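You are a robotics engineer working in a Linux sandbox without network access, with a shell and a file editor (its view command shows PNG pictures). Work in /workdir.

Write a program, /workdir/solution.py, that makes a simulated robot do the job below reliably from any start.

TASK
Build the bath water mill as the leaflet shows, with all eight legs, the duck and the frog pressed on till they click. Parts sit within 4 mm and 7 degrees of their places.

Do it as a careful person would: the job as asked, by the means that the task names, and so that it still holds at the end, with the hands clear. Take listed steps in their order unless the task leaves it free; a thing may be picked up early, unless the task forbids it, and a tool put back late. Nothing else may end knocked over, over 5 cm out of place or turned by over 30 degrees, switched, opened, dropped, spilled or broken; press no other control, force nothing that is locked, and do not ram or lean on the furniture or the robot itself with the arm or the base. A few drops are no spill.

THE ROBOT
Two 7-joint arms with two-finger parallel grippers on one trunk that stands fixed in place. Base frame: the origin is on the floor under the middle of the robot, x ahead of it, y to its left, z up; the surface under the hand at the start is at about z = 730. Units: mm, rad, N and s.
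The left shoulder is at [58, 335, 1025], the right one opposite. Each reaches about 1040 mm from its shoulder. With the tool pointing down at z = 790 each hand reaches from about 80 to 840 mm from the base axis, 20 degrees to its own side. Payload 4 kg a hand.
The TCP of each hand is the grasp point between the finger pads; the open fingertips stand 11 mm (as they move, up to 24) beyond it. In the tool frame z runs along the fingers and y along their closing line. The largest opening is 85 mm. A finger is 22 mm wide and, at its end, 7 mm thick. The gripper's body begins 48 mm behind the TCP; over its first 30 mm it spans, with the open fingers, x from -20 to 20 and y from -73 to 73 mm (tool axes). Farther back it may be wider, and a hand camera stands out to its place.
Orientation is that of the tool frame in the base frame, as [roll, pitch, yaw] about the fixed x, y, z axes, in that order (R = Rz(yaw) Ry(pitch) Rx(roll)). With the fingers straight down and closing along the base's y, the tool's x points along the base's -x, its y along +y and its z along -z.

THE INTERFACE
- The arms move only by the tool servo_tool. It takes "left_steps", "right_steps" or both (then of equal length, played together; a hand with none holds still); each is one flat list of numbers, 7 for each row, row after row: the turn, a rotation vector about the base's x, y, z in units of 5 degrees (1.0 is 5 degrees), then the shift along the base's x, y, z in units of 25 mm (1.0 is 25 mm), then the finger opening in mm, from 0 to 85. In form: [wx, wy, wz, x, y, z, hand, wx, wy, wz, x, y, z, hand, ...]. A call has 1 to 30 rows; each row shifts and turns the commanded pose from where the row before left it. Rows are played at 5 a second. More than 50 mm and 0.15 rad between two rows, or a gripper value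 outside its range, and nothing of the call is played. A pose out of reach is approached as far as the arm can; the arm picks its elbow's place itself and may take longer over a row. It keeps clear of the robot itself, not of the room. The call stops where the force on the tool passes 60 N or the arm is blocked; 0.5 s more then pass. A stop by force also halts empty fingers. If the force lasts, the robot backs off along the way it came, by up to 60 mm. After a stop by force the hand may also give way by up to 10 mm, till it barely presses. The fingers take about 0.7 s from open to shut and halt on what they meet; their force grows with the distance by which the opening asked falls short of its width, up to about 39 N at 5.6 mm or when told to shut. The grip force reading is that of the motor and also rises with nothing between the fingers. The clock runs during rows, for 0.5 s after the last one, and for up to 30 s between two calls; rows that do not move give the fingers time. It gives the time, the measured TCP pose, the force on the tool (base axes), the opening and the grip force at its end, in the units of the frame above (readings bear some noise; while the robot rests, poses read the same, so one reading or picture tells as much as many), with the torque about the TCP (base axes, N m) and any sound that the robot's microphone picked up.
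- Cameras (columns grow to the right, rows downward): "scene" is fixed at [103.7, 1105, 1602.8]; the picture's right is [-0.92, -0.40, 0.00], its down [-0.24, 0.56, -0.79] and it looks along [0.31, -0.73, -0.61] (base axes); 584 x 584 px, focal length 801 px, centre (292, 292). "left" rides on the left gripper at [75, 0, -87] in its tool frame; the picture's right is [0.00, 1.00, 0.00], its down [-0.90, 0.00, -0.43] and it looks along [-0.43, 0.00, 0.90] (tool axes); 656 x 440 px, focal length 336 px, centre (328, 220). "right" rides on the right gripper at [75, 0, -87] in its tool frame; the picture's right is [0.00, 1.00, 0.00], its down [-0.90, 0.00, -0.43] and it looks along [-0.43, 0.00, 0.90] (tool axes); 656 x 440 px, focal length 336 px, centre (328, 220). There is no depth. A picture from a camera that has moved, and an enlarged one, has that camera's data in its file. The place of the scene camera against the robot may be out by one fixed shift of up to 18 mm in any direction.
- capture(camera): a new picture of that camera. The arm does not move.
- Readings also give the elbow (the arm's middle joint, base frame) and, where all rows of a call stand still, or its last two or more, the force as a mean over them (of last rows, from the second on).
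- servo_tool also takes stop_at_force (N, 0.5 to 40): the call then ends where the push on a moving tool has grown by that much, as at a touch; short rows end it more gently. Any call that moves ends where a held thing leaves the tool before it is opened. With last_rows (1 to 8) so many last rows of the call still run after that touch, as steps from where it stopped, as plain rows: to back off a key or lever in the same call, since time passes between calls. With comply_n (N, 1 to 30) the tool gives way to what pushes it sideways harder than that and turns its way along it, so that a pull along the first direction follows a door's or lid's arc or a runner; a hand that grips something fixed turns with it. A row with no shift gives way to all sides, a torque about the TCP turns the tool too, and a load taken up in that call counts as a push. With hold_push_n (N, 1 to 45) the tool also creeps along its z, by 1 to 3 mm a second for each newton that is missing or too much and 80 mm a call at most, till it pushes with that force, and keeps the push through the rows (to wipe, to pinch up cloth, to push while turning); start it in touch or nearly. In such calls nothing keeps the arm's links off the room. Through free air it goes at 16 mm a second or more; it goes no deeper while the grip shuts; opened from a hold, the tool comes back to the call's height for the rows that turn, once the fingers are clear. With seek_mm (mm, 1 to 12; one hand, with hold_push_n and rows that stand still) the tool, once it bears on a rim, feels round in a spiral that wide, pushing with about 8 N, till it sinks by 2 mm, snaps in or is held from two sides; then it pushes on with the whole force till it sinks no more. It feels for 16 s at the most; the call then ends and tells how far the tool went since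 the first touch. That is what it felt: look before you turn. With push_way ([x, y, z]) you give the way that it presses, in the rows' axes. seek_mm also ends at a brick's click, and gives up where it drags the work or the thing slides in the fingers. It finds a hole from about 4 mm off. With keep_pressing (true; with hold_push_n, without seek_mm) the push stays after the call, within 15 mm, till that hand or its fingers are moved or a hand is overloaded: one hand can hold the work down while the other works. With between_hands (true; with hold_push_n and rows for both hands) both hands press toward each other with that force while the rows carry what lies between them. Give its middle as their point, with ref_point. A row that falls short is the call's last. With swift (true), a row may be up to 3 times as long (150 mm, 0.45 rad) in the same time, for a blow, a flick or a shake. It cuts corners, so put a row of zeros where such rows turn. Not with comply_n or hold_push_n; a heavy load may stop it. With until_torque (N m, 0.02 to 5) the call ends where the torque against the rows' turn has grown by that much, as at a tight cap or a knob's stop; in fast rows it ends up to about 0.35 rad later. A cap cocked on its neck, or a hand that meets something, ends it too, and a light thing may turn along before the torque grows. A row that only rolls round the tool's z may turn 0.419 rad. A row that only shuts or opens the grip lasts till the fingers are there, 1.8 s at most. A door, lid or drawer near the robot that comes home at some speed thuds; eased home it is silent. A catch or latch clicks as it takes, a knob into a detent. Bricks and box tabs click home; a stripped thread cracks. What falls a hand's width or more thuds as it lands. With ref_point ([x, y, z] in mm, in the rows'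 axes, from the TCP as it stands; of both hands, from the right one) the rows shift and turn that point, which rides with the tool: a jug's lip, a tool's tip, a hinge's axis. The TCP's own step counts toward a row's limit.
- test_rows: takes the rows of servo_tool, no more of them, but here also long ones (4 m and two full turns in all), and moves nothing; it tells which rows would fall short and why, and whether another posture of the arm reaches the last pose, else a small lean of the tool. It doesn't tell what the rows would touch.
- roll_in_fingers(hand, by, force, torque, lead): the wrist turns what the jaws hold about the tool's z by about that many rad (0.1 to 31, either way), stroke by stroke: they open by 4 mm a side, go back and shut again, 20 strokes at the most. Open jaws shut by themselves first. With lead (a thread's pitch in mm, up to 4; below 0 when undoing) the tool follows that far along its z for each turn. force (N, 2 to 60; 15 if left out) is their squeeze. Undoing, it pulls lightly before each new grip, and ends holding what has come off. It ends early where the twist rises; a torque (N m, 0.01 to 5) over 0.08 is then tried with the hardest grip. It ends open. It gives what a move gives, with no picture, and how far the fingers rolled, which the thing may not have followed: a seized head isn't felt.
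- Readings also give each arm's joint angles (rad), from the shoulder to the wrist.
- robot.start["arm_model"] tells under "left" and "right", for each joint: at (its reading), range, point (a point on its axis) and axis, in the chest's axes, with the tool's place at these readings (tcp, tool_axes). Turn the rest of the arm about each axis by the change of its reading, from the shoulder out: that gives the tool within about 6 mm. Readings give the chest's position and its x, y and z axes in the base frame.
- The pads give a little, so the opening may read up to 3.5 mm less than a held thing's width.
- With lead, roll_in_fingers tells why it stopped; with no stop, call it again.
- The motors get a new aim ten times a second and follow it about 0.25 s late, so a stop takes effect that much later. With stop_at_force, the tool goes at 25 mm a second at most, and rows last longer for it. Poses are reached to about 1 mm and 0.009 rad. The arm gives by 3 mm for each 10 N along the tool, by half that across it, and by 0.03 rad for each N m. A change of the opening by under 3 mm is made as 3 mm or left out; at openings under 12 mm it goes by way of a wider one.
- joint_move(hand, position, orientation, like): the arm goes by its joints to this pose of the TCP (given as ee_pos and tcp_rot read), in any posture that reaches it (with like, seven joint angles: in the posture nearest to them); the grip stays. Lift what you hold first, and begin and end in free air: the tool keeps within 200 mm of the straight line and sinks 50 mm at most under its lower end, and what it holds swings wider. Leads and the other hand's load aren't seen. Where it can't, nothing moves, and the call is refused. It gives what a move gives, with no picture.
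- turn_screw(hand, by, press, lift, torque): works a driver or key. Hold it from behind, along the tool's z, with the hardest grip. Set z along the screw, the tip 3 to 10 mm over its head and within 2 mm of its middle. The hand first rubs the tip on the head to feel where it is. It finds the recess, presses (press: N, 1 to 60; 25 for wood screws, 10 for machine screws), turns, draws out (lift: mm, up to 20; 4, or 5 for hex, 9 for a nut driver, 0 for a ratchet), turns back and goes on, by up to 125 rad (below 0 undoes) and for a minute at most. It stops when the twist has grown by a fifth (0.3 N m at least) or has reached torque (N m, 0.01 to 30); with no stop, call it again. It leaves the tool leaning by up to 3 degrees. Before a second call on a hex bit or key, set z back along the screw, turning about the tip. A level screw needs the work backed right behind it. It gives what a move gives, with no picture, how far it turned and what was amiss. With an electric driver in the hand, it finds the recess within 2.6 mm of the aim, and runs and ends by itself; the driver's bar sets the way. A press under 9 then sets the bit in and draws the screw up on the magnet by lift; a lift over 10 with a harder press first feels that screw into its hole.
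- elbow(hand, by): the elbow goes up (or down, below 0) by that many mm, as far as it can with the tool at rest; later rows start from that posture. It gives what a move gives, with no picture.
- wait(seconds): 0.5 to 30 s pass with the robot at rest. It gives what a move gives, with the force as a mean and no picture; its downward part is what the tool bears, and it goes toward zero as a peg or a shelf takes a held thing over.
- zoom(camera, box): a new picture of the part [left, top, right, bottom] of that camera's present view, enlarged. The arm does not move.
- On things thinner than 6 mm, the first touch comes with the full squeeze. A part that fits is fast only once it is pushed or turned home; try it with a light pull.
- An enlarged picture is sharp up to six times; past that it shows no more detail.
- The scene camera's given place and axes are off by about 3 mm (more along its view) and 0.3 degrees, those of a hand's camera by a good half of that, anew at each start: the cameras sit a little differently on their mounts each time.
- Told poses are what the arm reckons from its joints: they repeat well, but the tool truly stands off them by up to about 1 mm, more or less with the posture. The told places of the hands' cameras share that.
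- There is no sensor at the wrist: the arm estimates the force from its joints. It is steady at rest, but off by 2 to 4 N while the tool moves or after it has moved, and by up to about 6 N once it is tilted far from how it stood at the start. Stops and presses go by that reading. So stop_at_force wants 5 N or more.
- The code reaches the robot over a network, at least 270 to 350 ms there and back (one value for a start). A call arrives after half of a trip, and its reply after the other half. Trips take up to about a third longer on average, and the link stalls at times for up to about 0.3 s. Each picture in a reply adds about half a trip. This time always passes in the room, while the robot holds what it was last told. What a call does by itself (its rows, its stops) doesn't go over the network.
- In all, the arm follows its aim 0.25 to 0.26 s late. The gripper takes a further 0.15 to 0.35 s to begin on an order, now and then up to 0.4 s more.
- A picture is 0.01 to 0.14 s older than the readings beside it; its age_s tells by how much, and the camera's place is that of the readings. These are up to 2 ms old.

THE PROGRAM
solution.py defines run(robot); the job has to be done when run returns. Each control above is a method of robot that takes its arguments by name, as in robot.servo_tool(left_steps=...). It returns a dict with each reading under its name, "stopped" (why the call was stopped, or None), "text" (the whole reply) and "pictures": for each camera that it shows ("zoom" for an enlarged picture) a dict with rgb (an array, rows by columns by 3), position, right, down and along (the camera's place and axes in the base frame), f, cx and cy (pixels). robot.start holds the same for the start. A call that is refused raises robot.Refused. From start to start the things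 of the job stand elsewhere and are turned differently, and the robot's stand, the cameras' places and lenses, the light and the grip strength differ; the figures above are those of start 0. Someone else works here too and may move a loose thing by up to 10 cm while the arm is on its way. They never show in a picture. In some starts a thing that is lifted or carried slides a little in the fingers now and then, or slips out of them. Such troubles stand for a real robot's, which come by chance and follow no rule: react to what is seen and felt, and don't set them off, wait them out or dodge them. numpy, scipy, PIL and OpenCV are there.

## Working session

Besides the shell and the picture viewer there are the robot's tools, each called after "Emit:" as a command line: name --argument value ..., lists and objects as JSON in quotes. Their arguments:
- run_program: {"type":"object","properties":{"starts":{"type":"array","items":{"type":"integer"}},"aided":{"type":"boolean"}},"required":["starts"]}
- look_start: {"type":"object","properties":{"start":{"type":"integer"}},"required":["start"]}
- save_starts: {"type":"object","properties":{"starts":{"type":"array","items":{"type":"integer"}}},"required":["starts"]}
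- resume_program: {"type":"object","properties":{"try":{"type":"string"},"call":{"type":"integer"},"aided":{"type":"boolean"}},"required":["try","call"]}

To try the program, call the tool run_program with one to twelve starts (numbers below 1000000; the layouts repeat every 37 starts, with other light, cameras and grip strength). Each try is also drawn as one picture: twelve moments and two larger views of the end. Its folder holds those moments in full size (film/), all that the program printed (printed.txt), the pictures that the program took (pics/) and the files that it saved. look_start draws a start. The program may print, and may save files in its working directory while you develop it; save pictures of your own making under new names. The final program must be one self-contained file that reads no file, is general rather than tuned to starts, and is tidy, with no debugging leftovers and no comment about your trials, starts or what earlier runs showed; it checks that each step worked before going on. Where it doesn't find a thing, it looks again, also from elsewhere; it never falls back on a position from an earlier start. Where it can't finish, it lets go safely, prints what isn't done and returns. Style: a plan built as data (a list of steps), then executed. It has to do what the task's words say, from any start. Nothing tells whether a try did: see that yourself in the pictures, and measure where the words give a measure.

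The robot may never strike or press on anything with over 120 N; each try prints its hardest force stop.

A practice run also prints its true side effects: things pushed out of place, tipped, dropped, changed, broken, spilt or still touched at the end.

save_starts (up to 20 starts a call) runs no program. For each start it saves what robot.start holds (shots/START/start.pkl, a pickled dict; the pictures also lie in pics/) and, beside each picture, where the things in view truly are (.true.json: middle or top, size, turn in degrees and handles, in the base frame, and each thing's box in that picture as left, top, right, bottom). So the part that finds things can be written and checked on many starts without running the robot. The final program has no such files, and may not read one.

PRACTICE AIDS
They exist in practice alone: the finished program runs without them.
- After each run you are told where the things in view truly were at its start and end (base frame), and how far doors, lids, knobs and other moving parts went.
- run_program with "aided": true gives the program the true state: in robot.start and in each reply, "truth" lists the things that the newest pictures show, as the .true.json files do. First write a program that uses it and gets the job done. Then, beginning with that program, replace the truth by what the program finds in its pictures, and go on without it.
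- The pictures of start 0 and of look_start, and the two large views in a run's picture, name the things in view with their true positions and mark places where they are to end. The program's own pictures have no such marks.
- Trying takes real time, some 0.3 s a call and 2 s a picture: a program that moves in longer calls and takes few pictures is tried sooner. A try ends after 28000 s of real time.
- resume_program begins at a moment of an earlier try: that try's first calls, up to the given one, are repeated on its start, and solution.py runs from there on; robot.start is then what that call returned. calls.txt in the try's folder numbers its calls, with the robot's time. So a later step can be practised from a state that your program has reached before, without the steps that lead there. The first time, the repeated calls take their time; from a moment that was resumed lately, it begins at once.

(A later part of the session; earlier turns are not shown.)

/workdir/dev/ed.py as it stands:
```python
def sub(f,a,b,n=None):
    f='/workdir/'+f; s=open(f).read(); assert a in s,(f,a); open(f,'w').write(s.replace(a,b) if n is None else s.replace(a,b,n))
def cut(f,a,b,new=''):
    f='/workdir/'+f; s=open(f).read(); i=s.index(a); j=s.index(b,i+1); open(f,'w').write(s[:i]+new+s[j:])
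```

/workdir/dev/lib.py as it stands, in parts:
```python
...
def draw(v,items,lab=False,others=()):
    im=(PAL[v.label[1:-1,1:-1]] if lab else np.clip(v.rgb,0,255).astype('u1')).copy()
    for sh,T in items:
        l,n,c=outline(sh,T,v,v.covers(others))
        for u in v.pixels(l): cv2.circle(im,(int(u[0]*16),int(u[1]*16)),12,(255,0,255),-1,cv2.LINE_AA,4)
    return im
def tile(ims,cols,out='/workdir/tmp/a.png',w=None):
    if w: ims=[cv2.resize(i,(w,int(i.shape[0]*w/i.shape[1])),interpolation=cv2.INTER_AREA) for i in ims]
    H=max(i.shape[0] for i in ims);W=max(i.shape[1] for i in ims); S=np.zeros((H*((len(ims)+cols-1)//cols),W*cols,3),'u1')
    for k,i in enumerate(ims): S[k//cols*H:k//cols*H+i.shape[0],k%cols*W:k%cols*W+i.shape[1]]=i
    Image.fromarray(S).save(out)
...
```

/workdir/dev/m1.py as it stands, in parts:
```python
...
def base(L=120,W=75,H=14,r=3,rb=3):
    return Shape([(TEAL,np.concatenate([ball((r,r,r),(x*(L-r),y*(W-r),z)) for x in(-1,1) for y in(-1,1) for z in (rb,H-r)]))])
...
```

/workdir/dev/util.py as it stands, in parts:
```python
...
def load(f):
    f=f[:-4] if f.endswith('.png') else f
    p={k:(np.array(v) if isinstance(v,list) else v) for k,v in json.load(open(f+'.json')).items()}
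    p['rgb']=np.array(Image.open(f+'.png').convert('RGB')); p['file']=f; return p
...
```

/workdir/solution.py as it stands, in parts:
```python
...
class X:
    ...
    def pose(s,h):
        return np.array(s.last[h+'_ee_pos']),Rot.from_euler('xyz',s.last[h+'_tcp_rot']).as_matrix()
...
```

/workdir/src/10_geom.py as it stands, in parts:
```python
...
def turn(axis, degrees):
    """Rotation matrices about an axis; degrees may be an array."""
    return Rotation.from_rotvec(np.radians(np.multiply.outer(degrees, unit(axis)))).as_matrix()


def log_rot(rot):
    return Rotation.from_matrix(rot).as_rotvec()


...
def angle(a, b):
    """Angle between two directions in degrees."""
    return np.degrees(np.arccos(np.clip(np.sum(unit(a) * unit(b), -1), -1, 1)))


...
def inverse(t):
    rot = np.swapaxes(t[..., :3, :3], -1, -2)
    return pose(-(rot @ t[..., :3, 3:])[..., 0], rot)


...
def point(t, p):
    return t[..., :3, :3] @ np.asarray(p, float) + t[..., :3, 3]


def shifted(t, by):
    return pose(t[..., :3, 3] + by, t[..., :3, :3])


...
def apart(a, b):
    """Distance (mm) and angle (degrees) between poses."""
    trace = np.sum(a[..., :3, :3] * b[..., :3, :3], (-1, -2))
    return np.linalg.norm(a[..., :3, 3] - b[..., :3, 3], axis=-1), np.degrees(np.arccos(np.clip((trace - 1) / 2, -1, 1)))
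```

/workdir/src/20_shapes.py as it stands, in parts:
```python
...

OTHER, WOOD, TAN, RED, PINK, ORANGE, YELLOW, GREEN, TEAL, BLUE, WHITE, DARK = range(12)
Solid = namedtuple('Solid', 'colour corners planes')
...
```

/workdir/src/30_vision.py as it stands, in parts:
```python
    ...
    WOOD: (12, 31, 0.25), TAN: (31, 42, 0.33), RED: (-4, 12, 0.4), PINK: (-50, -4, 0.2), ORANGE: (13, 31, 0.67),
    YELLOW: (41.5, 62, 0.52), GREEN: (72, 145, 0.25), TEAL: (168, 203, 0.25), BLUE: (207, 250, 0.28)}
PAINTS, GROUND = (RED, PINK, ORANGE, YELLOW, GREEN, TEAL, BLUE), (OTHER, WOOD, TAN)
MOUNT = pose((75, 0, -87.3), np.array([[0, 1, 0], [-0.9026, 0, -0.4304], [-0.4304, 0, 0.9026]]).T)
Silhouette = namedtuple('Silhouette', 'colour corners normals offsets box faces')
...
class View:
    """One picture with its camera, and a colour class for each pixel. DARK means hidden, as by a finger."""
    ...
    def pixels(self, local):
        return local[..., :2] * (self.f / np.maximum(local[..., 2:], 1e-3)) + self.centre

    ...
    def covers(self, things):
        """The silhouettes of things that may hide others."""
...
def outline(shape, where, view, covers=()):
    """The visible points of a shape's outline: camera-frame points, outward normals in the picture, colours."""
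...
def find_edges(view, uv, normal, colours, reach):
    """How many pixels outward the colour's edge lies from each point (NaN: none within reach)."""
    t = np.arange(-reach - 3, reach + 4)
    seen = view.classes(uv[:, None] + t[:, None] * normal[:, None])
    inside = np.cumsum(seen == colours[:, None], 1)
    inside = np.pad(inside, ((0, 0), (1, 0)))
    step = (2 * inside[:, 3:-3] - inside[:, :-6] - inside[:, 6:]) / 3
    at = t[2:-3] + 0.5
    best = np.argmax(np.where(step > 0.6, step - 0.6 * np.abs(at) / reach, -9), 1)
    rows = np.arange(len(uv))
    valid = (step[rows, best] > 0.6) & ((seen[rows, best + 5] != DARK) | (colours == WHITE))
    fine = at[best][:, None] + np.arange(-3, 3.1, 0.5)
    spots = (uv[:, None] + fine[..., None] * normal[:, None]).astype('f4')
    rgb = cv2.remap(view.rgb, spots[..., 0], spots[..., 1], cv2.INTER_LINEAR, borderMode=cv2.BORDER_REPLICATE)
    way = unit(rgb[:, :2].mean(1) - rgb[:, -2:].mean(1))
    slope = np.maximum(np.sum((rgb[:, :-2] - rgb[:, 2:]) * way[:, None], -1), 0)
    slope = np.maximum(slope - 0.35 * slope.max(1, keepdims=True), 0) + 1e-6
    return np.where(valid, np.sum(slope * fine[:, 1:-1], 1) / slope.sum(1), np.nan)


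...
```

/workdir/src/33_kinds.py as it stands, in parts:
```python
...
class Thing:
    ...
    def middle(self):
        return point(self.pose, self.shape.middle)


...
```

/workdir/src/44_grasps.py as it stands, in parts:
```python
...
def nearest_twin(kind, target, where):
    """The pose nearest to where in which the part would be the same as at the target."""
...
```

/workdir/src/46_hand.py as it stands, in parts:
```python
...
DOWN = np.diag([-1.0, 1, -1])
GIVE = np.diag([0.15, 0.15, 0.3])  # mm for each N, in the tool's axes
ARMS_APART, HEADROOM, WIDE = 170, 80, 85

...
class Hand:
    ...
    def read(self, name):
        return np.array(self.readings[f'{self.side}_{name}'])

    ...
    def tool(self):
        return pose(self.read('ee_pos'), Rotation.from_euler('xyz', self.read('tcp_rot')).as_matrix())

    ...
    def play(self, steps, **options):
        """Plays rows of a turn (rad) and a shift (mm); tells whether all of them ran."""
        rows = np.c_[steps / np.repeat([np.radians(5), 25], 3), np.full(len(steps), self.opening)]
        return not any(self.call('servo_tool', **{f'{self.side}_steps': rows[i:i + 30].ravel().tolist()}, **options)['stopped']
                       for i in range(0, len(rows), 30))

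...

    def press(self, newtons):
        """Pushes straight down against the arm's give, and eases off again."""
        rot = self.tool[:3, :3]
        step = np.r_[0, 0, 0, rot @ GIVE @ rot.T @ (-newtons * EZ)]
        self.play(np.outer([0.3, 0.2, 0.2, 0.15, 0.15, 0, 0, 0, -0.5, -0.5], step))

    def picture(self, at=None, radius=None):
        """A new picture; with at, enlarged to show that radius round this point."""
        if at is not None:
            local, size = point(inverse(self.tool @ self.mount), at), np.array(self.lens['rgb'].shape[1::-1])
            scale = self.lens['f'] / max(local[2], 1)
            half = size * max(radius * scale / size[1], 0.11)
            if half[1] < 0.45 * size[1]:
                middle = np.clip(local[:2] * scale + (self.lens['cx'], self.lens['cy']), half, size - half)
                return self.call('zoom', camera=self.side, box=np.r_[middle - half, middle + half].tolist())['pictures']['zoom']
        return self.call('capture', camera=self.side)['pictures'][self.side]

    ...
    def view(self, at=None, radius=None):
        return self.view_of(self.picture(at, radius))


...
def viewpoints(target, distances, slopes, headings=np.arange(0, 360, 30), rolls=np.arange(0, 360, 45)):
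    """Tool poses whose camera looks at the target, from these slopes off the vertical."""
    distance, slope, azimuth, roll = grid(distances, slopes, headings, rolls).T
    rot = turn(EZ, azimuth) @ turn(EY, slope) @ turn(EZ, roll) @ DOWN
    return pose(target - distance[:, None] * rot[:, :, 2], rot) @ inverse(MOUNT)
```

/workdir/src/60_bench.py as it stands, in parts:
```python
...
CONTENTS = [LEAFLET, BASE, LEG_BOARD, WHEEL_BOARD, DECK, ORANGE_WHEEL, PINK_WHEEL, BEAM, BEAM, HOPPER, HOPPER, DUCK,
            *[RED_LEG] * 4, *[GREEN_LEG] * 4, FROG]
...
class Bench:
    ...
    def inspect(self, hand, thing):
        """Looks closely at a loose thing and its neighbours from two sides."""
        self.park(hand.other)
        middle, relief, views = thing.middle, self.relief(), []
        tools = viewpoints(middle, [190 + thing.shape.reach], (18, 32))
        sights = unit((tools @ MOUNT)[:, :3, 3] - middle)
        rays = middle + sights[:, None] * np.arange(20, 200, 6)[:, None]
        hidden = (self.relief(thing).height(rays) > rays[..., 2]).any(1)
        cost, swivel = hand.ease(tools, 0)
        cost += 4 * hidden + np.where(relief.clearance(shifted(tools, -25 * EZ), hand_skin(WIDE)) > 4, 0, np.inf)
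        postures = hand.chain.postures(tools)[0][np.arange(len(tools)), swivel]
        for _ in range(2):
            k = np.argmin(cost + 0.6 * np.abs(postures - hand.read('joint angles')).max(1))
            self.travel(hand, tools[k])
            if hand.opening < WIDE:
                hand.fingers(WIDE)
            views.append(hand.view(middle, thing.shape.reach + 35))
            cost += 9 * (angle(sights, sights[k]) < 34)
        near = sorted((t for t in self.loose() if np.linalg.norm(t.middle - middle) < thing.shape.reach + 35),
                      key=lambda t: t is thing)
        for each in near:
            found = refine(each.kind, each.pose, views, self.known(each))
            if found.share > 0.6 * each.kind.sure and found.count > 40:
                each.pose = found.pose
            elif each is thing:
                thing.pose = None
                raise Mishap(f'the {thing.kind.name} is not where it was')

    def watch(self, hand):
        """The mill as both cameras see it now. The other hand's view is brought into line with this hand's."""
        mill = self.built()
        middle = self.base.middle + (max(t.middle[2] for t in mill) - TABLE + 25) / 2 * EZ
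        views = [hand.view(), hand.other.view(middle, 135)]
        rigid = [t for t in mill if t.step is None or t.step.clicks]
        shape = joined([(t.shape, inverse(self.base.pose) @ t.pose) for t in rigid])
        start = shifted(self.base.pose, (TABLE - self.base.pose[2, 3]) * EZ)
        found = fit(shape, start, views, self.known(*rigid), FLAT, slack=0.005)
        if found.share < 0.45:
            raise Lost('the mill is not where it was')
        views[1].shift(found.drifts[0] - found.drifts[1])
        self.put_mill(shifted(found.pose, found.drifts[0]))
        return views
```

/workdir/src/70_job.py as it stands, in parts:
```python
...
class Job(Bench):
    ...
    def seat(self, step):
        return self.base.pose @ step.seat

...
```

```bash
cd /workdir; cat > dev/footer.py <<'E'

# ================= DEV ONLY
import contextlib,sys,time,pickle,traceback,os
np.set_printoptions(suppress=True,precision=1,linewidth=200)
_S={'n':0,'pic':0,'t':0,'truth':[],'rec':[],'call':0}
def _log(*a): print(f"[{_S['t']:.0f} c{_S['call']}]",*a,flush=True)
_call=Hand.call
def _c(self,control,**k):
    _S['call']+=1
    try: r=getattr(self.robot,control)
    except Exception: raise
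    class W:
        Refused=self.robot.Refused
    rob=self.robot; box={}
    def f(**kk):
        box['r']=r(**kk); return box['r']
    w=W(); setattr(w,control,f); self.robot=w
    try: return _call(self,control,**k)
    finally:
        self.robot=rob; r=box.get('r')
        if r:
            _S['t']=r.get('time',_S['t'])
            if r.get('truth'): _S['truth']=r['truth']
            for p in r['pictures'].values(): _S['pic']+=1; p['idx']=_S['call']
            extra=[l for l in r['text'].split('\n') if not l.startswith(('left_','right_','chest','time'))]
            if control not in('capture','zoom') and (r['stopped'] or any('heard' in l or 'reach' in l or 'short' in l for l in extra)):
                _log('   !',self.side,control,r['stopped'],' / '.join(extra)[:200],self.tool[:3,3],self.read('ft_force'))
Hand.call=_c
_vo=Hand.view_of
def _v(self,p):
    v=_vo(self,p); v.idx=p.get('idx'); v.gain=self.gain; return v
Hand.view_of=_v
_fit=fit
def _true(shape,where):
    c=point(where,shape.middle); T=[t for t in _S['truth'] if np.linalg.norm(t['centre']-c)<25]
    if not T: return ''
    t=min(T,key=lambda t:np.linalg.norm(t['centre']-c)); return f"true[{t['name'][-8:]}] d={c-t['centre']} tilt={t.get('tilt')} yaw={t.get('yaw')}"
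def _save(tag,shape,start,f,views,others):
    ims=[]
    for v,d in zip(views,list(f.drifts)+[np.zeros(3)]*3):
        im=np.clip(v.rgb,0,255).astype('u1').copy()
        for u in v.pixels(outline(shape,shifted(f.pose,d),v,v.covers(others))[0]): cv2.circle(im,(int(u[0]*16),int(u[1]*16)),14,(255,0,255),-1,cv2.LINE_AA,4)
        ims.append(im)
    if ims: cv2.imwrite(f"f{_S['call']:04d}_{tag}.jpg",np.hstack(ims)[...,::-1],[1,85])
    _S['rec'].append(dict(call=_S['call'],tag=tag,kind=next((k.name for k in CONTENTS if k.shape is shape),None),start=start,pose=f.pose,views=[(v.idx,v.camera,v.gain) for v in views],others=[(t.kind.name,t.pose) for t in others]))
def fit(shape,start,views,others=(),*a,**k):
    f=_fit(shape,start,views,others,*a,**k); who=sys._getframe(1).f_code.co_name
    if who in('measure','watch','check','pick_up','audit'):
        _log(f'   {who} {f.share:.2f}/{f.count} mv={point(f.pose,shape.middle)-point(start,shape.middle)} rot={np.degrees(log_rot(f.pose[:3,:3]@start[:3,:3].T))}',np.array(f.drifts).ravel() if who=='watch' else _true(shape,f.pose))
        _save(who,shape,start,f,views,others)
    return f
_refine=refine
def refine(kind,where,views,others,*a,**k):
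    f=_refine(kind,where,views,others,*a,**k); who=sys._getframe(1).f_code.co_name
    if who in('inspect','measure'):
        _log(f'   {who}-refine {kind.name} {f.share:.2f}/{f.count} mv={point(f.pose,kind.shape.middle)-point(where,kind.shape.middle)} turn={apart(where@kind.twins,f.pose)[1].min():.0f} z={f.pose[:3,2].round(2).tolist()}',_true(kind.shape,f.pose))
        _save(who+kind.name[:3],kind.shape,where,f._replace(drifts=[]),views,others)
    return f
def _wrap(cls,name,say):
    f=getattr(cls,name)
    def g(self,*a,**k):
        r=f(self,*a,**k); m=say(self,r,*a,**k)
        if m: _log(m)
        return r
    setattr(cls,name,g)
_wrap(Job,'next_move',lambda s,m,st:f"MOVE {st.kind.name}: {m.hand.side} {m.thing.kind.name} at {m.thing.middle} cost {m.cost:.1f} w{m.width} gap {m.gap} tilt {angle((m.thing.pose@m.grasp)[:3,2],-EZ):.0f} lean {angle(m.grasp[:3,2],-EZ):.0f} tip {point(m.grasp,tip(m.width)*EZ)} rest {None if m.rest is None else (m.rest[:3,3],round(m.rest[2,2],1))}")
_wrap(Hand,'fingers',lambda s,r,o:o==0 and f"   shut {s.read('grip_width')} F {s.read('ft_force')}")
_wrap(Hand,'press',lambda s,r,n:f"   press {n} clicked={s.clicked} at {s.tool[:3,3]} F {s.read('ft_force')}")
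_wrap(Job,'check',lambda s,r,h,t,st:f"DONE {t.kind.name} local {(inverse(s.base.pose)@_S['rec'][-1]['pose'])[:3,3]} err {np.array(apart(nearest_twin(t.kind,s.seat(st),_S['rec'][-1]['pose']),_S['rec'][-1]['pose']))} cpu {time.process_time():.0f} real {time.time()-_S['t0']:.0f}")
_wrap(Bench,'take_stock',lambda s,r,v:'STOCK '+' '.join(f"{t.kind.name[:3]}:{'NONE' if t.pose is None else t.middle.round().astype(int).tolist()}" for t in s.things))
_lg=Job.let_go
def _l(self,hand):
    _log('   let go at',hand.tool[:3,3],'F',hand.read('ft_force'),'part',(inverse(self.base.pose)@hand.held.pose)[:3,3]); return _lg(self,hand)
Job.let_go=_l
_run=run
def run(robot):
    _S['t0']=time.time()
    with open('log.txt','w') as f, contextlib.redirect_stdout(f):
        try: _run(robot)
        except Exception: traceback.print_exc(file=f)
        _log('END real',round(time.time()-_S['t0']))
    pickle.dump(_S['rec'],open('rec.pkl','wb'))
    L=open('log.txt').read().split('\n')
    print(sum('DONE' in l for l in L),'done;',' '.join(l for l in L if l.startswith(('Step','Stopped','Not','Trace')))[:400],L[-2])
E
cat > build.sh <<'E'
#!/bin/bash
# build.sh [dev [extra.py]]
cd /workdir
python - "$@" <<'P'
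import glob,sys
s=''.join(open(f).read().rstrip('\n')+'\n\n\n' for f in sorted(glob.glob('src/*.py'))).rstrip('\n')+'\n'
if len(sys.argv)>1:
    for f in sys.argv[2:]: s+=open(f).read()
    s+=open('dev/footer.py').read()
open('solution.py','w').write(s); compile(s,'solution.py','exec'); print(s.count('\n'),'lines')
P
E
chmod +x build.sh; echo "PLAN=PLAN[:6]" > tmp/x.py; ./build.sh dev tmp/x.py
```

```text
1712 lines
```

Emit:
run_program --starts '[0]' --aided true

```text
start 0: the program ran to its end; ended at 1109 s after 627 calls; force stops 0; side effects: none; picture: runs/010_start0/film.png
truly, at the start (base frame, mm): water mill base middle [593.0, 100.0, 744.0], turned -157.0 degrees; yellow notched beam middle [610.0, 370.0, 755.0], turned -90.0 degrees; yellow notched beam middle [681.0, 356.0, 755.0], turned -79.0 degrees; orange paddle wheel middle [612.0, -122.0, 774.0], turned -87.0 degrees; pink paddle wheel middle [617.0, -229.0, 774.0], turned -87.0 degrees; white mill deck middle [721.0, -200.0, 764.0], turned -87.0 degrees; blue mill hopper middle [433.0, -86.0, 751.0], turned 45.0 degrees; blue mill hopper middle [431.0, -197.0, 751.0], turned -64.0 degrees; red mill leg middle [437.0, 319.0, 744.0], turned 136.0 degrees; green mill leg middle [427.0, 527.0, 741.0], turned -47.0 degrees; red mill leg middle [571.0, 521.0, 742.0], turned -152.0 degrees; green mill leg middle [570.0, 327.0, 749.0], turned 167.0 degrees; red mill leg middle [485.0, 342.0, 768.0], turned -90.0 degrees; green mill leg middle [501.0, 413.0, 748.0], turned 171.0 degrees; red mill leg middle [407.0, 396.0, 741.0], turned 48.0 degrees; green mill leg middle [411.0, 351.0, 740.0], turned -141.0 degrees
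truly, at the end (base frame, mm): water mill base middle [593.0, 100.0, 744.0], turned -157.0 degrees; yellow notched beam middle [609.0, 371.0, 755.0], turned -90.0 degrees; yellow notched beam middle [680.0, 356.0, 755.0], turned -79.0 degrees; orange paddle wheel middle [612.0, -122.0, 774.0], turned -87.0 degrees; pink paddle wheel middle [617.0, -229.0, 774.0], turned -87.0 degrees; white mill deck middle [721.0, -200.0, 764.0], turned -87.0 degrees; blue mill hopper middle [433.0, -86.0, 751.0], turned 45.0 degrees; blue mill hopper middle [431.0, -197.0, 751.0], turned -64.0 degrees; red mill leg middle [436.0, 319.0, 744.0], turned 138.0 degrees; green mill leg middle [427.0, 527.0, 741.0], turned -47.0 degrees; red mill leg middle [571.0, 521.0, 742.0], turned -153.0 degrees; green mill leg middle [569.0, 328.0, 749.0], turned 167.0 degrees; red mill leg middle [703.0, 85.0, 778.0], turned 70.0 degrees; green mill leg middle [501.0, 414.0, 749.0], turned 171.0 degrees; red mill leg middle [407.0, 396.0, 741.0], turned 48.0 degrees; green mill leg middle [410.0, 351.0, 740.0], turned -140.0 degrees
0 done; Step 2: the red leg has moved. Step 2: the red leg is not where it was. Step 2: the red leg is not where it was. Step 2: the red leg is not where it was. Step 2: the red leg is not where it was. Step 2: the red leg is not where it was. Step 2: the red leg is not home. Step 2: the red leg is not home. Step 2: the red leg does not go onto its seat. Step 2: the red leg is not home. Step 2: the red le [1108 c627] END real 501
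```

```bash
cd /workdir; wc -l src/*; cut -c1-220 runs/010_start0/log.txt | head -70; ls runs/010_start0 | head -30
```

```text
   97 src/10_geom.py
  175 src/20_shapes.py
  240 src/30_vision.py
   51 src/33_kinds.py
  159 src/35_search.py
   66 src/40_chain.py
   64 src/42_relief.py
   65 src/44_grasps.py
  146 src/46_hand.py
   99 src/50_planner.py
  213 src/60_bench.py
  252 src/70_job.py
 1627 total
[45 c28] STOCK lea:[1042, 15, 861] bas:[594, 101, 745] leg:[586, 372, 737] whe:[613, -205, 743] dec:[723, -201, 765] ora:[613, -122, 772] pin:[618, -230, 773] bea:[681, 357, 757] bea:[610, 371, 757] hop:[434, -86, 750] h
[73 c36]    inspect-refine red leg 0.86/197 mv=[-0.6 -0.4  0.3] turn=0 z=[-0.74, -0.64, -0.18] true[mill leg] d=[-0.7  0.3 -0.2] tilt=101 yaw=136.0
[73 c36]    inspect-refine red leg 0.55/232 mv=[ 6.1 -1.   1.4] turn=23 z=[-0.37, 0.03, 0.93] true[mill leg] d=[ 5.9 -0.1  2.2] tilt=0 yaw=-90.0
[73 c36] MOVE red leg: left red leg at [490.9 341.9 770.2] cost 0.3 w21 gap 7.0 tilt 7 lean 15 tip [-1.7 -1.2 26.3] rest None
[84 c40]    pick_up 0.16/104 mv=[-0.4 -0.3  0. ] rot=[ 0.2 -0.   0.1] true[mill leg] d=[ 5.5 -0.3  2.2] tilt=0 yaw=-90.0
Step 2: the red leg has moved.
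[96 c47]    inspect-refine red leg 0.88/214 mv=[-0.4 -0.5 -0.1] turn=1 z=[-0.75, -0.64, -0.18] true[mill leg] d=[-1.  -0.1 -0.4] tilt=101 yaw=136.0
[96 c47]    inspect-refine red leg 0.41/198 mv=[-5.6  0.1 -1.6] turn=19 z=[-0.05, 0.02, 1.0] true[mill leg] d=[ 0.3 -0.   0.6] tilt=0 yaw=-90.0
Step 2: the red leg is not where it was.
[168 c85] STOCK lea:[1042, 15, 861] bas:[594, 101, 745] leg:[586, 372, 737] whe:[613, -205, 743] dec:[724, -200, 765] ora:[613, -122, 772] pin:[618, -229, 773] bea:[681, 357, 757] bea:[610, 371, 757] hop:[434, -86, 749] 
[182 c91]    inspect-refine red leg 0.89/216 mv=[-1.2 -0.3 -0.1] turn=6 z=[-0.74, -0.64, -0.18] true[mill leg] d=[-1.3  0.2 -0.5] tilt=101 yaw=136.0
[182 c91]    inspect-refine red leg 0.42/201 mv=[-0.2 -1.7  0. ] turn=6 z=[-0.06, 0.08, 0.99] true[mill leg] d=[ 0.2 -0.8  0.6] tilt=0 yaw=-90.0
Step 2: the red leg is not where it was.
[256 c131] STOCK lea:[1042, 15, 861] bas:[594, 101, 745] leg:[586, 372, 737] whe:[613, -205, 743] dec:[723, -200, 764] ora:[613, -122, 772] pin:[618, -230, 773] bea:[681, 357, 757] bea:[610, 371, 756] hop:[433, -86, 750]
[271 c137]    inspect-refine red leg 0.88/211 mv=[-1.  -0.5  0.1] turn=2 z=[-0.75, -0.64, -0.18] true[mill leg] d=[-1.1  0.1 -0.3] tilt=101 yaw=136.0
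[271 c137]    inspect-refine red leg 0.42/198 mv=[-0.2 -2.  -0.2] turn=7 z=[-0.05, 0.08, 1.0] true[mill leg] d=[ 0.1 -0.7  0.5] tilt=0 yaw=-90.0
Step 2: the red leg is not where it was.
[342 c177] STOCK lea:[1042, 15, 861] bas:[594, 101, 745] leg:[586, 372, 737] whe:[613, -205, 743] dec:[724, -200, 764] ora:[613, -122, 772] pin:[618, -230, 773] bea:[681, 357, 757] bea:[610, 371, 757] hop:[434, -87, 750]
[357 c183]    inspect-refine red leg 0.89/211 mv=[-1.1 -0.5  0.4] turn=1 z=[-0.75, -0.64, -0.19] true[mill leg] d=[-1.1  0.3 -0.2] tilt=101 yaw=136.0
[357 c183]    inspect-refine red leg 0.43/197 mv=[-0.  -1.8  0.3] turn=8 z=[-0.05, 0.07, 1.0] true[mill leg] d=[ 0.3 -0.5  0.7] tilt=0 yaw=-90.0
Step 2: the red leg is not where it was.
[430 c222] STOCK lea:[1042, 15, 861] bas:[594, 101, 744] leg:[586, 372, 737] whe:[613, -205, 743] dec:[723, -201, 766] ora:[614, -122, 772] pin:[618, -230, 773] bea:[681, 357, 757] bea:[610, 371, 756] hop:[434, -86, 750]
[445 c228]    inspect-refine red leg 0.90/213 mv=[-1.1 -0.1  0.7] turn=5 z=[-0.75, -0.64, -0.19] true[mill leg] d=[-0.9  0.5 -0.2] tilt=101 yaw=136.0
[445 c228]    inspect-refine red leg 0.36/209 mv=[ 0.  -1.3  0.2] turn=6 z=[-0.07, 0.07, 0.99] true[mill leg] d=[ 0.6 -0.4  0.6] tilt=0 yaw=-90.0
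Step 2: the red leg is not where it was.
[518 c268] STOCK lea:[1042, 15, 861] bas:[594, 101, 744] leg:[586, 372, 737] whe:[613, -205, 743] dec:[723, -200, 764] ora:[613, -122, 773] pin:[618, -229, 773] bea:[681, 357, 757] bea:[610, 371, 756] hop:[433, -86, 750]
[533 c274]    inspect-refine red leg 0.89/215 mv=[-1.  -0.3 -0.4] turn=4 z=[-0.75, -0.64, -0.19] true[mill leg] d=[-1.3  0.1 -0.4] tilt=101 yaw=136.0
[533 c274]    inspect-refine red leg 0.54/172 mv=[-4.5 -5.5  0.8] turn=22 z=[0.2, 0.31, 0.93] true[mill leg] d=[-4.3 -4.3  1.7] tilt=0 yaw=-90.0
[533 c274] MOVE red leg: left red leg at [480.7 337.7 769.7] cost 0.3 w21 gap 7.0 tilt 7 lean 15 tip [-1.2  1.7 26.3] rest None
[544 c277]    pick_up 0.58/80 mv=[-0.3  0.2  0. ] rot=[ 1.3  0.5 -0.4] true[mill leg] d=[-4.6 -4.1  1.8] tilt=0 yaw=-90.0
[554 c283]    shut 20.9 F [ 1.4 -2.6 -1.1]
[558 c286]    measure 0.52/100 mv=[-1.1 -1.  -2.4] rot=[ 0.5  0.8 -0.4] true[mill leg] d=[-4.  -5.4 -0.9] tilt=0 yaw=-90.0
[563 c290]    watch 0.95/335 mv=[-1.  -0.8 -0. ] rot=[-0.  0.  0.] [-0.1  0.  -0.4 -0.6 -0.3  0.2]
[563 c290]    measure 0.64/164 mv=[5.2 1.1 3.2] rot=[  2.6 -21.5   0.6] true[mill leg] d=[-0.2 -0.3 -0.4] tilt=21 yaw=-132.0
[566 c293]    watch 0.93/376 mv=[-0.  -0.1 -0. ] rot=[-0.1  0.   0. ] [-0.3  0.  -0.5 -0.6 -0.6  0.3]
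[566 c293]    measure 0.78/175 mv=[ 0.2  0.6 -0.3] rot=[ 0.2 -0.4 -0.9] true[mill leg] d=[-1.4  0.  -0.4] tilt=1 yaw=-134.0
[569 c296]    watch 0.88/377 mv=[ 0.8  0.1 -0. ] rot=[-0.  0.  0.] [-0.3 -0.  -0.6 -1.1 -0.8  0.5]
[569 c296]    measure 0.80/176 mv=[ 0.8 -0.  -0.9] rot=[ 0.1 -0.1 -0.1] true[mill leg] d=[-0.3  0.3 -0.3] tilt=1 yaw=-134.0
[576 c298]    press 22 clicked=False at [700.5  84.9 798.7] F [ 1.5 -0.8  2.4]
[579 c299]    press 28 clicked=False at [700.5  84.9 798.7] F [ 1.5 -1.1  2.2]
[582 c300]    press 34 clicked=False at [700.3  85.  798.8] F [ 1.8 -1.   2. ]
[582 c300]    let go at [700.3  85.  798.8] F [ 1.8 -1.   2. ] part [-95.4  56.   16.7]
[591 c308]    watch 0.97/477 mv=[-0.5  0.  -0. ] rot=[ 0. -0. -0.] [-0.2  0.  -0.3 -0.2 -0.6  0.2]
[591 c308]    check 0.96/194 mv=[-1.5 -0.2  1.5] rot=[-0.8  0.5  6.3] true[mill leg] d=[-1.1  0.2 -0.2] tilt=0 yaw=-135.0
Step 2: the red leg is not home.
[594 c309]    ! left servo_tool None left hand out of reach, approached as far as the arm can: row 3 (row 3: joint 4 at its end (1 is at the shoulder); short by 14.0 mm and 0.0 rad) / left joints allow a turn about the t
[604 c315]    inspect-refine red leg 0.70/206 mv=[0.9 0.2 0.1] turn=7 z=[-0.0, 0.0, 1.0] true[mill leg] d=[-0.2  0.3 -0.1] tilt=0 yaw=-135.0
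[604 c315] MOVE red leg: left red leg at [701.8  86.3 777.9] cost 0.3 w21 gap 7.0 tilt 15 lean 15 tip [-0.5  2.  26.3] rest None
[609 c318]    pick_up 0.78/95 mv=[-1.4 -0.3 -0.1] rot=[-0.7  4.4 -0.3] true[mill leg] d=[-1.6  0.  -0.1] tilt=0 yaw=-135.0
[620 c324]    shut 20.9 F [ 0.4 -0.5  0.9]
[623 c327]    measure 0.65/96 mv=[ 0.3  0.2 -2.1] rot=[ 0.  -4.6  0.5] true[mill leg] d=[-1.2  0.6 -1.4] tilt=1 yaw=-135.0
[628 c331]    watch 0.97/358 mv=[ 0.4 -0.1  0. ] rot=[-0.  0.  0.] [ 0.2  0.   0.2 -0.5 -0.5  0.3]
[628 c331]    measure 0.62/180 mv=[1.2 0.3 2.6] rot=[-0.2  0.3  3.6] true[mill leg] d=[-0.6  0.3 -0.3] tilt=1 yaw=-103.0
[631 c334]    watch 0.94/340 mv=[ 0.1  0.1 -0. ] rot=[ 0. -0. -0.] [ 0.1  0.  -0.1 -0.6 -0.4  0.2]
[631 c334]    measure 0.60/178 mv=[-0.2 -0.2 -0.5] rot=[ 0.  -0.1 -0.1] true[mill leg] d=[-0.   0.1 -0.4] tilt=0 yaw=-103.0
[638 c336]    press 22 clicked=False at [698.5  84.3 798. ] F [-0.3 -1.   3.5]
[641 c337]    press 28 clicked=False at [698.5  84.3 797.9] F [ 0.7 -0.9  3.2]
[644 c338]    press 34 clicked=False at [698.5  84.3 797.9] F [ 1.  -1.1  3. ]
[644 c338]    let go at [698.5  84.3 797.9] F [ 1.  -1.1  3. ] part [-95.1  56.5  17.6]
[654 c346]    watch 0.96/381 mv=[-0.  -0.2 -0. ] rot=[ 0.  0. -0.] [ 0.  -0.  -0.2 -0.7 -0.3  0.3]
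[654 c346]    check 0.77/194 mv=[-0.7 -1.2 -0.4] rot=[-5.4  2.3 -5. ] true[mill leg] d=[-1.4 -1.6 -0.4] tilt=0 yaw=-103.0
Step 2: the red leg is not home.
[665 c353]    inspect-refine red leg 0.72/227 mv=[0.6 1.4 0.4] turn=6 z=[0.0, 0.01, 1.0] true[mill leg] d=[-0.7 -0.1 -0.1] tilt=0 yaw=-103.0
[665 c353] MOVE red leg: left red leg at [702.3  85.9 777.9] cost 0.2 w21 gap 7.0 tilt 15 lean 15 tip [ 2.1 -0.2 26.3] rest None
[676 c357]    pick_up 0.56/112 mv=[-0.4  0.7 -0. ] rot=[1.6 1.8 0.1] true[mill leg] d=[-1.1  0.6 -0.1] tilt=0 yaw=-103.0
[688 c363]    shut 20.9 F [ 0.4 -1.   1.7]
[691 c366]    measure 0.71/86 mv=[-0.2  0.1 -3.2] rot=[-2.  -0.8  0.2] true[mill leg] d=[-0.3  0.8 -2.4] tilt=1 yaw=-103.0
[702 c370]    watch 0.96/383 mv=[-0.2  0.2 -0. ] rot=[-0. -0.  0.] [-0.  -0.  -0.2 -0.7 -0.5  0.2]
[702 c370]    measure 0.62/156 mv=[1.2 1.2 2.9] rot=[-1.   1.2 -0.2] true[mill leg] d=[-0.3  0.2  0.2] tilt=1 yaw=20.0
[705 c373]    watch 0.96/366 mv=[-0.   0.2 -0. ] rot=[-0. -0. -0.] [ 0.1  0.  -0.  -0.7 -0.7  0.3]
calls.txt
f0036_inspectred.jpg
f0040_pick_up.jpg
f0047_inspectred.jpg
f0091_inspectred.jpg
f0137_inspectred.jpg
f0183_inspectred.jpg
f0228_inspectred.jpg
f0274_inspectred.jpg
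f0277_pick_up.jpg
f0286_measure.jpg
f0290_measure.jpg
f0290_watch.jpg
f0293_measure.jpg
f0293_watch.jpg
f0296_measure.jpg
f0296_watch.jpg
f0308_check.jpg
f0308_watch.jpg
f0315_inspectred.jpg
f0318_pick_up.jpg
f0327_measure.jpg
f0331_measure.jpg
f0331_watch.jpg
f0334_measure.jpg
f0334_watch.jpg
f0346_check.jpg
f0346_watch.jpg
f0353_inspectred.jpg
f0357_pick_up.jpg
```

```bash
cd /workdir; cat > dev/show.py <<'E'
import sys,glob,cv2,numpy as np
d=sys.argv[1]; d=glob.glob(f'/workdir/runs/{d}*')[0]
fs=[f for a in sys.argv[2:] for f in sorted(glob.glob(f'{d}/f{int(a.split(":")[0]):04d}_{a.split(":")[1] if ":" in a else ""}*.jpg'))]
ims=[]
for f in fs:
    im=cv2.imread(f)
    for i in range(0,im.shape[1],656):
        p=im[:,i:i+656].copy(); cv2.putText(p,f.split('/')[-1][1:-4],(5,20),0,.6,(255,255,255),2); ims.append(p)
c=3 if len(ims) not in(1,2,4) else 2; c=min(c,len(ims))
while len(ims)%c: ims.append(ims[0]*0)
S=np.vstack([np.hstack(ims[i:i+c]) for i in range(0,len(ims),c)])
if c==3: S=cv2.resize(S,None,fx=.8,fy=.8,interpolation=cv2.INTER_AREA)
cv2.imwrite('/workdir/tmp/a.png',S)
E
python dev/show.py 010 36 40 296:measure 277; sed -n '296,302p' runs/010_start0/calls.txt | cut -c1-300; grep -m3 "   !" runs/010_start0/log.txt | cut -c1-400
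```

```text
296 569.5 s zoom
297 573.2 s servo_tool
298 576.1 s servo_tool
299 579.0 s servo_tool
300 582.0 s servo_tool
301 583.4 s servo_tool
302 584.7 s servo_tool
[594 c309]    ! left servo_tool None left hand out of reach, approached as far as the arm can: row 3 (row 3: joint 4 at its end (1 is at the shoulder); short by 14.0 mm and 0.0 rad) / left joints allow a turn about the tool's z of: [3.66 [698.6  86.1 880.5] [-0.4 -2.5  0.7]
[709 c374]    ! left servo_tool stopped in row 11 (left hand): the force on the tool changed by as much as was asked; the commanded pose now lies on the row's line, as far along as the tool got left joints allow a turn about the tool's z of: [4.538, -2.443] / stopped in row 11 (left hand): the force on the tool changed by as much as was asked; the commanded pose now lies on the row's line, a [697.
[720 c384]    ! left servo_tool stopped in row 11 (left hand): the force on the tool changed by as much as was asked; the commanded pose now lies on the row's line, as far along as the tool got left joints allow a turn about the tool's z of: [4.538, -2.443] / stopped in row 11 (left hand): the force on the tool changed by as much as was asked; the commanded pose now lies on the row's line, a [697.
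```

View /workdir/tmp/a.png

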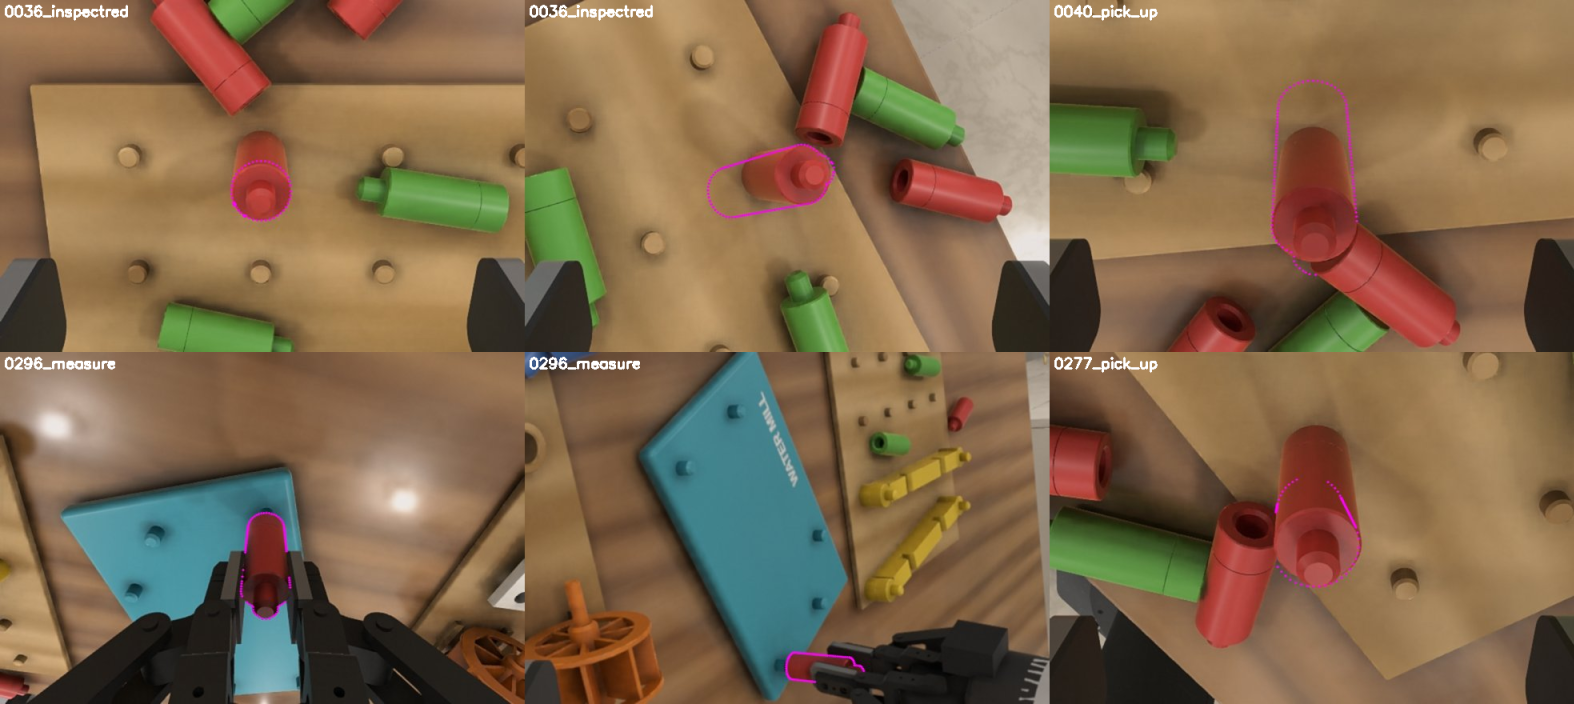

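```bash
cd /workdir; sed -n '/STEP/,$p' runs/008_start0/log.txt | grep -v "^  \[servo.*\[.left joints[^,]*,[^,]*\]$" | cut -c1-200 | tail -32; grep -E "press|let go|   !" runs/010_start0/log.txt | cut -c1-100 | tail -22; python - <<'E'
import cv2,numpy as np
im=cv2.imread('/workdir/runs/010_start0/f0040_pick_up.jpg')
for y in (170,190,220,250,280):
    print([tuple(cv2.cvtColor(im[y:y+1,x:x+1].astype('f4')/255,cv2.COLOR_BGR2HSV)[0,0].round(2).tolist()) for x in (280,296,305,330,360,368)])
E
```

```text
STEP
[509.6, 77.4, 806.5] [-1.5, -0.6, 0.1] [-0.01, -0.31, -0.07]
[509.6, 77.6, 804.4] [-1.0, -1.0, 0.3] [0.0, -0.22, 0.06]
[509.6, 77.7, 802.6] [-1.0, -1.0, 0.0] [0.09, -0.19, 0.04]
[509.5, 77.8, 801.2] [-1.0, -1.0, 0.3] [0.13, -0.07, 0.01]
[509.7, 77.5, 798.9] [-1.2, -1.2, 0.3] [0.01, -0.08, -0.12]
[509.6, 77.6, 796.8] [-0.9, -0.7, 0.2] [-0.06, -0.05, -0.06]
[509.3, 78.4, 794.3] [-0.7, -2.0, 0.2] [0.12, -0.17, 0.01]
[509.4, 78.3, 794.3] [-0.7, -1.6, 2.5] [0.15, -0.14, 0.0]
[509.5, 78.3, 794.2] [-1.5, -1.1, 6.6] [0.16, -0.07, -0.01]
[509.7, 78.2, 794.1] [-2.1, -0.9, 10.2] [0.17, 0.02, -0.02]
[510.2, 77.7, 794.3] [-3.3, -0.4, 14.0] [0.17, 0.1, -0.01]
  [servo_tool t=104.2 stopped=None real=0.5] ["left joints allow a turn about the tool's z of: [6.283, -0.349]", 'heard: snap']
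[509.6, 77.6, 793.2] [-4.7, -0.1, 15.8] [0.15, 0.09, 0.08]
[509.6, 77.6, 793.2] [-5.0, 0.5, 19.8] [0.22, 0.13, 0.08]
[509.6, 77.6, 793.2] [-5.9, 0.9, 23.4] [0.24, 0.16, 0.07]
[509.7, 77.6, 793.2] [-6.7, 1.3, 27.5] [0.24, 0.24, 0.04]
[509.7, 77.6, 793.1] [-7.8, 1.7, 30.8] [0.24, 0.28, 0.06]
[509.8, 77.6, 792.9] [-8.5, 2.0, 34.1] [0.23, 0.31, 0.06]
[510.9, 77.7, 788.9] [-3.4, -0.1, 29.6] [0.1, 0.34, -0.05]
[511.2, 77.7, 788.5] [-4.1, 0.6, 32.6] [0.14, 0.43, -0.01]
[511.7, 77.7, 787.4] [-2.9, 0.8, 34.1] [0.2, 0.41, -0.02]
  [capture t=None stopped=None real=0.5] ['taken']
  move left [511.7  78.1 787.2] err [ 0.   0.4 -0.2] [ 0.11  0.11 -0.07] F [-0.6, -1.1, 0.5] T [0.08, -0.07, -0.01] w 44.8 0.0 q [1.194, 1.386, 1.604, 1.618, -1.388, 1.59, -2.71]
  move left [509.1  77.9 819.3] err [ -2.6  -0.2 -17.9] [-0.   -0.11 -0.11] F [0.4, -1.8, 0.9] T [0.27, -0.05, 0.09] w 44.8 0.1 q [1.201, 1.328, 1.632, 1.606, -1.33, 1.616, -2.719]
  [capture t=None stopped=None real=0.6] ['taken']
[752 c402]    let go at [453.8 213.4 781. ] F [ 1.1 -1.1  1.3] part [  87.4 -156.4   -1.6]
[814 c435]    press 22 clicked=False at [698.3  88.4 797.4] F [-0.5  0.4  3.6]
[816 c436]    press 28 clicked=False at [698.4  88.3 797.4] F [-0.6  0.5  3.5]
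[820 c437]    press 34 clicked=False at [698.6  88.3 797.4] F [ 0.4 -0.4  2.6]
[820 c437]    let go at [698.6  88.3 797.4] F [ 0.4 -0.4  2.6] part [-95.6  56.4  16.7]
[875 c473]    press 22 clicked=False at [698.5  85.  797.4] F [-0.5  0.3  2.4]
[878 c474]    press 28 clicked=False at [698.6  85.  797.4] F [-0.3  0.5  2.7]
[881 c475]    press 34 clicked=False at [698.6  84.9 797.4] F [-0.3  0.5  2.7]
[881 c475]    let go at [698.6  84.9 797.4] F [-0.3  0.5  2.7] part [-95.4  56.6  17.8]
[938 c514]    press 22 clicked=False at [697.9  84.4 796.8] F [ 1.1 -0.7  2. ]
[941 c515]    press 28 clicked=False at [698.   84.4 796.8] F [ 0.9 -0.3  2.7]
[944 c516]    press 34 clicked=False at [698.   84.4 796.8] F [ 1.1 -0.4  2.9]
[944 c516]    let go at [698.   84.4 796.8] F [ 1.1 -0.4  2.9] part [-95.6  56.2  17.1]
[1006 c564]    ! left servo_tool stopped in row 11 (left hand): the force on the tool changed by as 
[1020 c575]    press 22 clicked=False at [698.3  84.2 797.1] F [-0.1 -1.3  0. ]
[1023 c576]    press 28 clicked=False at [698.3  84.  797.1] F [-0.1 -1.2 -0.1]
[1026 c577]    press 34 clicked=False at [698.4  84.  797.1] F [-0.2 -1.1 -0.4]
[1026 c577]    let go at [698.4  84.  797.1] F [-0.2 -1.1 -0.4] part [-95.3  56.5  17.1]
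[1082 c613]    press 22 clicked=False at [697.9  83.  796.9] F [ 1.  -1.7  2.3]
[1085 c614]    press 28 clicked=False at [698.   83.1 796.9] F [ 0.8 -1.9  2.4]
[1088 c615]    press 34 clicked=False at [697.9  83.2 796.9] F [ 1.3 -1.9  2.1]
[1088 c615]    let go at [697.9  83.2 796.9] F [ 1.3 -1.9  2.1] part [-95.1  55.9  17.7]
[(25.09000015258789, 0.41999998688697815, 0.5099999904632568), (28.469999313354492, 0.47999998927116394, 0.47999998927116394), (18.860000610351562, 0.6600000262260437, 0.41999998688697815), (16.0, 0.7099999785423279, 0.4099999964237213), (25.59000015258789, 0.5299999713897705, 0.5099999904632568), (26.670000076293945, 0.47999998927116394, 0.5099999904632568)]
[(13.680000305175781, 0.4099999964237213, 0.5400000214576721), (18.8799991607666, 0.6899999976158142, 0.5099999904632568), (16.579999923706055, 0.6800000071525574, 0.4399999976158142), (13.329999923706055, 0.7300000190734863, 0.4399999976158142), (16.0, 0.6800000071525574, 0.5199999809265137), (21.670000076293945, 0.5199999809265137, 0.550000011920929)]
[(312.6099853515625, 0.7300000190734863, 0.7400000095367432), (15.180000305175781, 0.6700000166893005, 0.49000000953674316), (13.100000381469727, 0.7200000286102295, 0.4699999988079071), (11.329999923706055, 0.7599999904632568, 0.4699999988079071), (13.1899995803833, 0.7200000286102295, 0.5), (8.569999694824219, 0.5899999737739563, 0.5600000023841858)]
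[(339.6400146484375, 0.6000000238418579, 0.7300000190734863), (1.3300000429153442, 0.6899999976158142, 0.5099999904632568), (2.759999990463257, 0.7099999785423279, 0.47999998927116394), (2.890000104904175, 0.7200000286102295, 0.44999998807907104), (2.3399999141693115, 0.6700000166893005, 0.44999998807907104), (348.2799987792969, 0.699999988079071, 0.49000000953674316)]
[(348.9100036621094, 0.7300000190734863, 0.6399999856948853), (2.140000104904175, 0.6100000143051147, 0.5400000214576721), (5.449999809265137, 0.6800000071525574, 0.5699999928474426), (5.650000095367432, 0.6899999976158142, 0.47999998927116394), (4.929999828338623, 0.6600000262260437, 0.4399999976158142), (3.200000047683716, 0.6399999856948853, 0.46000000834465027)]
```

```bash
cd /workdir; ls runs/010_start0/pics | head -30 | tr '\n' ' '; python - <<'E'
import sys; sys.path.insert(0,'dev')
from ed import *
sub('src/20_shapes.py','WHITE, DARK = range(12)','WHITE, DARK, RUST = range(13)')
sub('src/30_vision.py','''    YELLOW: (41.5, 62, 0.52), GREEN: (72, 145, 0.25), TEAL: (168, 203, 0.25), BLUE: (207, 250, 0.28)}
PAINTS, GROUND = (RED, PINK, ORANGE, YELLOW, GREEN, TEAL, BLUE), (OTHER, WOOD, TAN)
''','''    YELLOW: (41.5, 62, 0.52), GREEN: (68, 145, 0.25), TEAL: (168, 203, 0.25), BLUE: (207, 250, 0.28), RUST: (12, 20, 0.58)}
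PAINTS = (RED, PINK, ORANGE, YELLOW, GREEN, TEAL, BLUE, RUST)
PASSES_FOR = np.eye(13, dtype=bool)  # rust is red that mirrors the wood, or orange in the shade
PASSES_FOR[RUST, [RED, ORANGE]] = True
''')
sub('src/30_vision.py','inside = np.cumsum(seen == colours[:, None], 1)','inside = np.cumsum(PASSES_FOR[seen, colours[:, None]], 1)')
cut('src/46_hand.py','    def press(self','    def picture','''    def press(self, newtons):
        self.play(np.zeros((9, 6)), hold_push_n=newtons, push_way=[0, 0, -1])

''')
sub('src/46_hand.py',"GIVE = np.diag([0.15, 0.15, 0.3])  # mm for each N, in the tool's axes\n","")
sub('src/46_hand.py','turn(EZ, roll) @ DOWN','turn(EZ, roll + 90) @ DOWN')
sub('src/46_hand.py','from these slopes off the vertical."""','from these slopes off the vertical; at roll 0 the camera is underneath."""')
sub('src/60_bench.py','hand.other.view(middle, 135)','hand.other.view(middle, 145)')
sub('src/60_bench.py','(18, 32))','(26, 38))')
sub('src/60_bench.py','< 34)','< 45)')
E
cat > dev/rec.py <<'E'
from lib import *
KN={k.name:k for k in CONTENTS}
class Rec:
    def __init__(s,run):
        s.d=glob.glob(f'/workdir/runs/{run}*')[0]; s.r=pickle.load(open(s.d+'/rec.pkl','rb'))
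        s.calls=[l.split() for l in open(s.d+'/calls.txt') if l[0].isdigit()]
        pc=[int(c[0]) for c in s.calls if c[3] in('capture','zoom')]
        fs=sorted(f for f in glob.glob(s.d+'/pics/*.png') if not f.split('/')[-1].startswith('000_'))
        s.files=dict(zip(pc,fs))
    def views(s,r): return [View(load(s.files[i]),c,g) for i,c,g in r['views']]
    def others(s,r): return [Thing(KN[n],T) for n,T in r['others']]
    def get(s,call,tag=''): return [r for r in s.r if r['call']==call and r['tag'].startswith(tag)]
E
python - <<'E'
import sys; sys.path.insert(0,'/workdir/dev')
from rec import *
T=viewpoints(np.array([500,0,800.]),[500],[55],[90],(0,)); print(T[0],(T[0]@MOUNT)[:3,3])
R=Rec('010'); ims=[]
for r in R.r:
    if r['tag'].startswith('inspect') and r['start'][2,2]>.8:
        v=R.views(r); f=refine(RED_LEG,r['start'],v,R.others(r)); print(r['call'],round(f.share,2),point(f.pose,RED_LEG.shape.middle),f.pose[:3,2])
        if len(ims)<4: ims+=[draw(x,[(RED_LEG.shape,f.pose)],lab=True) for x in v]
tile(ims,2)
E
```

```text
000_left.json 000_left.png 000_right.json 000_right.png 000_scene.json 000_scene.png 005_left.json 005_left.png 007_left.json 007_left.png 010_left.json 010_left.png 012_left.json 012_left.png 015_left.json 015_left.png 017_left.json 017_left.png 021_right.json 021_right.png 024_right.json 024_right.png 026_right.json 026_right.png 029_right.json 029_right.png 031_right.json 031_right.png 034_right.json 034_right.png [[   0.      1.     -0.    500.  ]
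 [   0.87   -0.     -0.49  301.31]
 [  -0.49    0.     -0.87 1047.75]
 [   0.      0.      0.      1.  ]] [ 500.    409.58 1086.79]
36 0.97 [484.2  342.63 768.74] [ 0.03 -0.    1.  ]
47 0.96 [484.08 342.12 768.42] [0.01 0.01 1.  ]
91 0.95 [483.93 342.37 768.25] [0.01 0.   1.  ]
137 0.94 [484.07 342.42 768.38] [0.01 0.   1.  ]
183 0.95 [484.07 342.55 768.48] [ 0.01 -0.    1.  ]
228 0.94 [484.27 342.62 768.48] [0.01 0.   1.  ]
274 0.95 [483.92 342.38 768.22] [0.01 0.   1.  ]
315 0.7 [701.76  86.32 777.94] [-0.  0.  1.]
353 0.72 [702.39  86.04 778.12] [-0.  0.  1.]
414 0.98 [450.6  209.68 760.77] [-0. -0.  1.]
452 0.67 [702.27  86.39 777.89] [-0.01 -0.01  1.  ]
490 0.68 [702.03  85.59 777.91] [0. 0. 1.]
531 0.6 [702.25  85.55 778.15] [0.01 0.   1.  ]
592 0.78 [702.35  85.14 778.09] [-0.  0.  1.]
```

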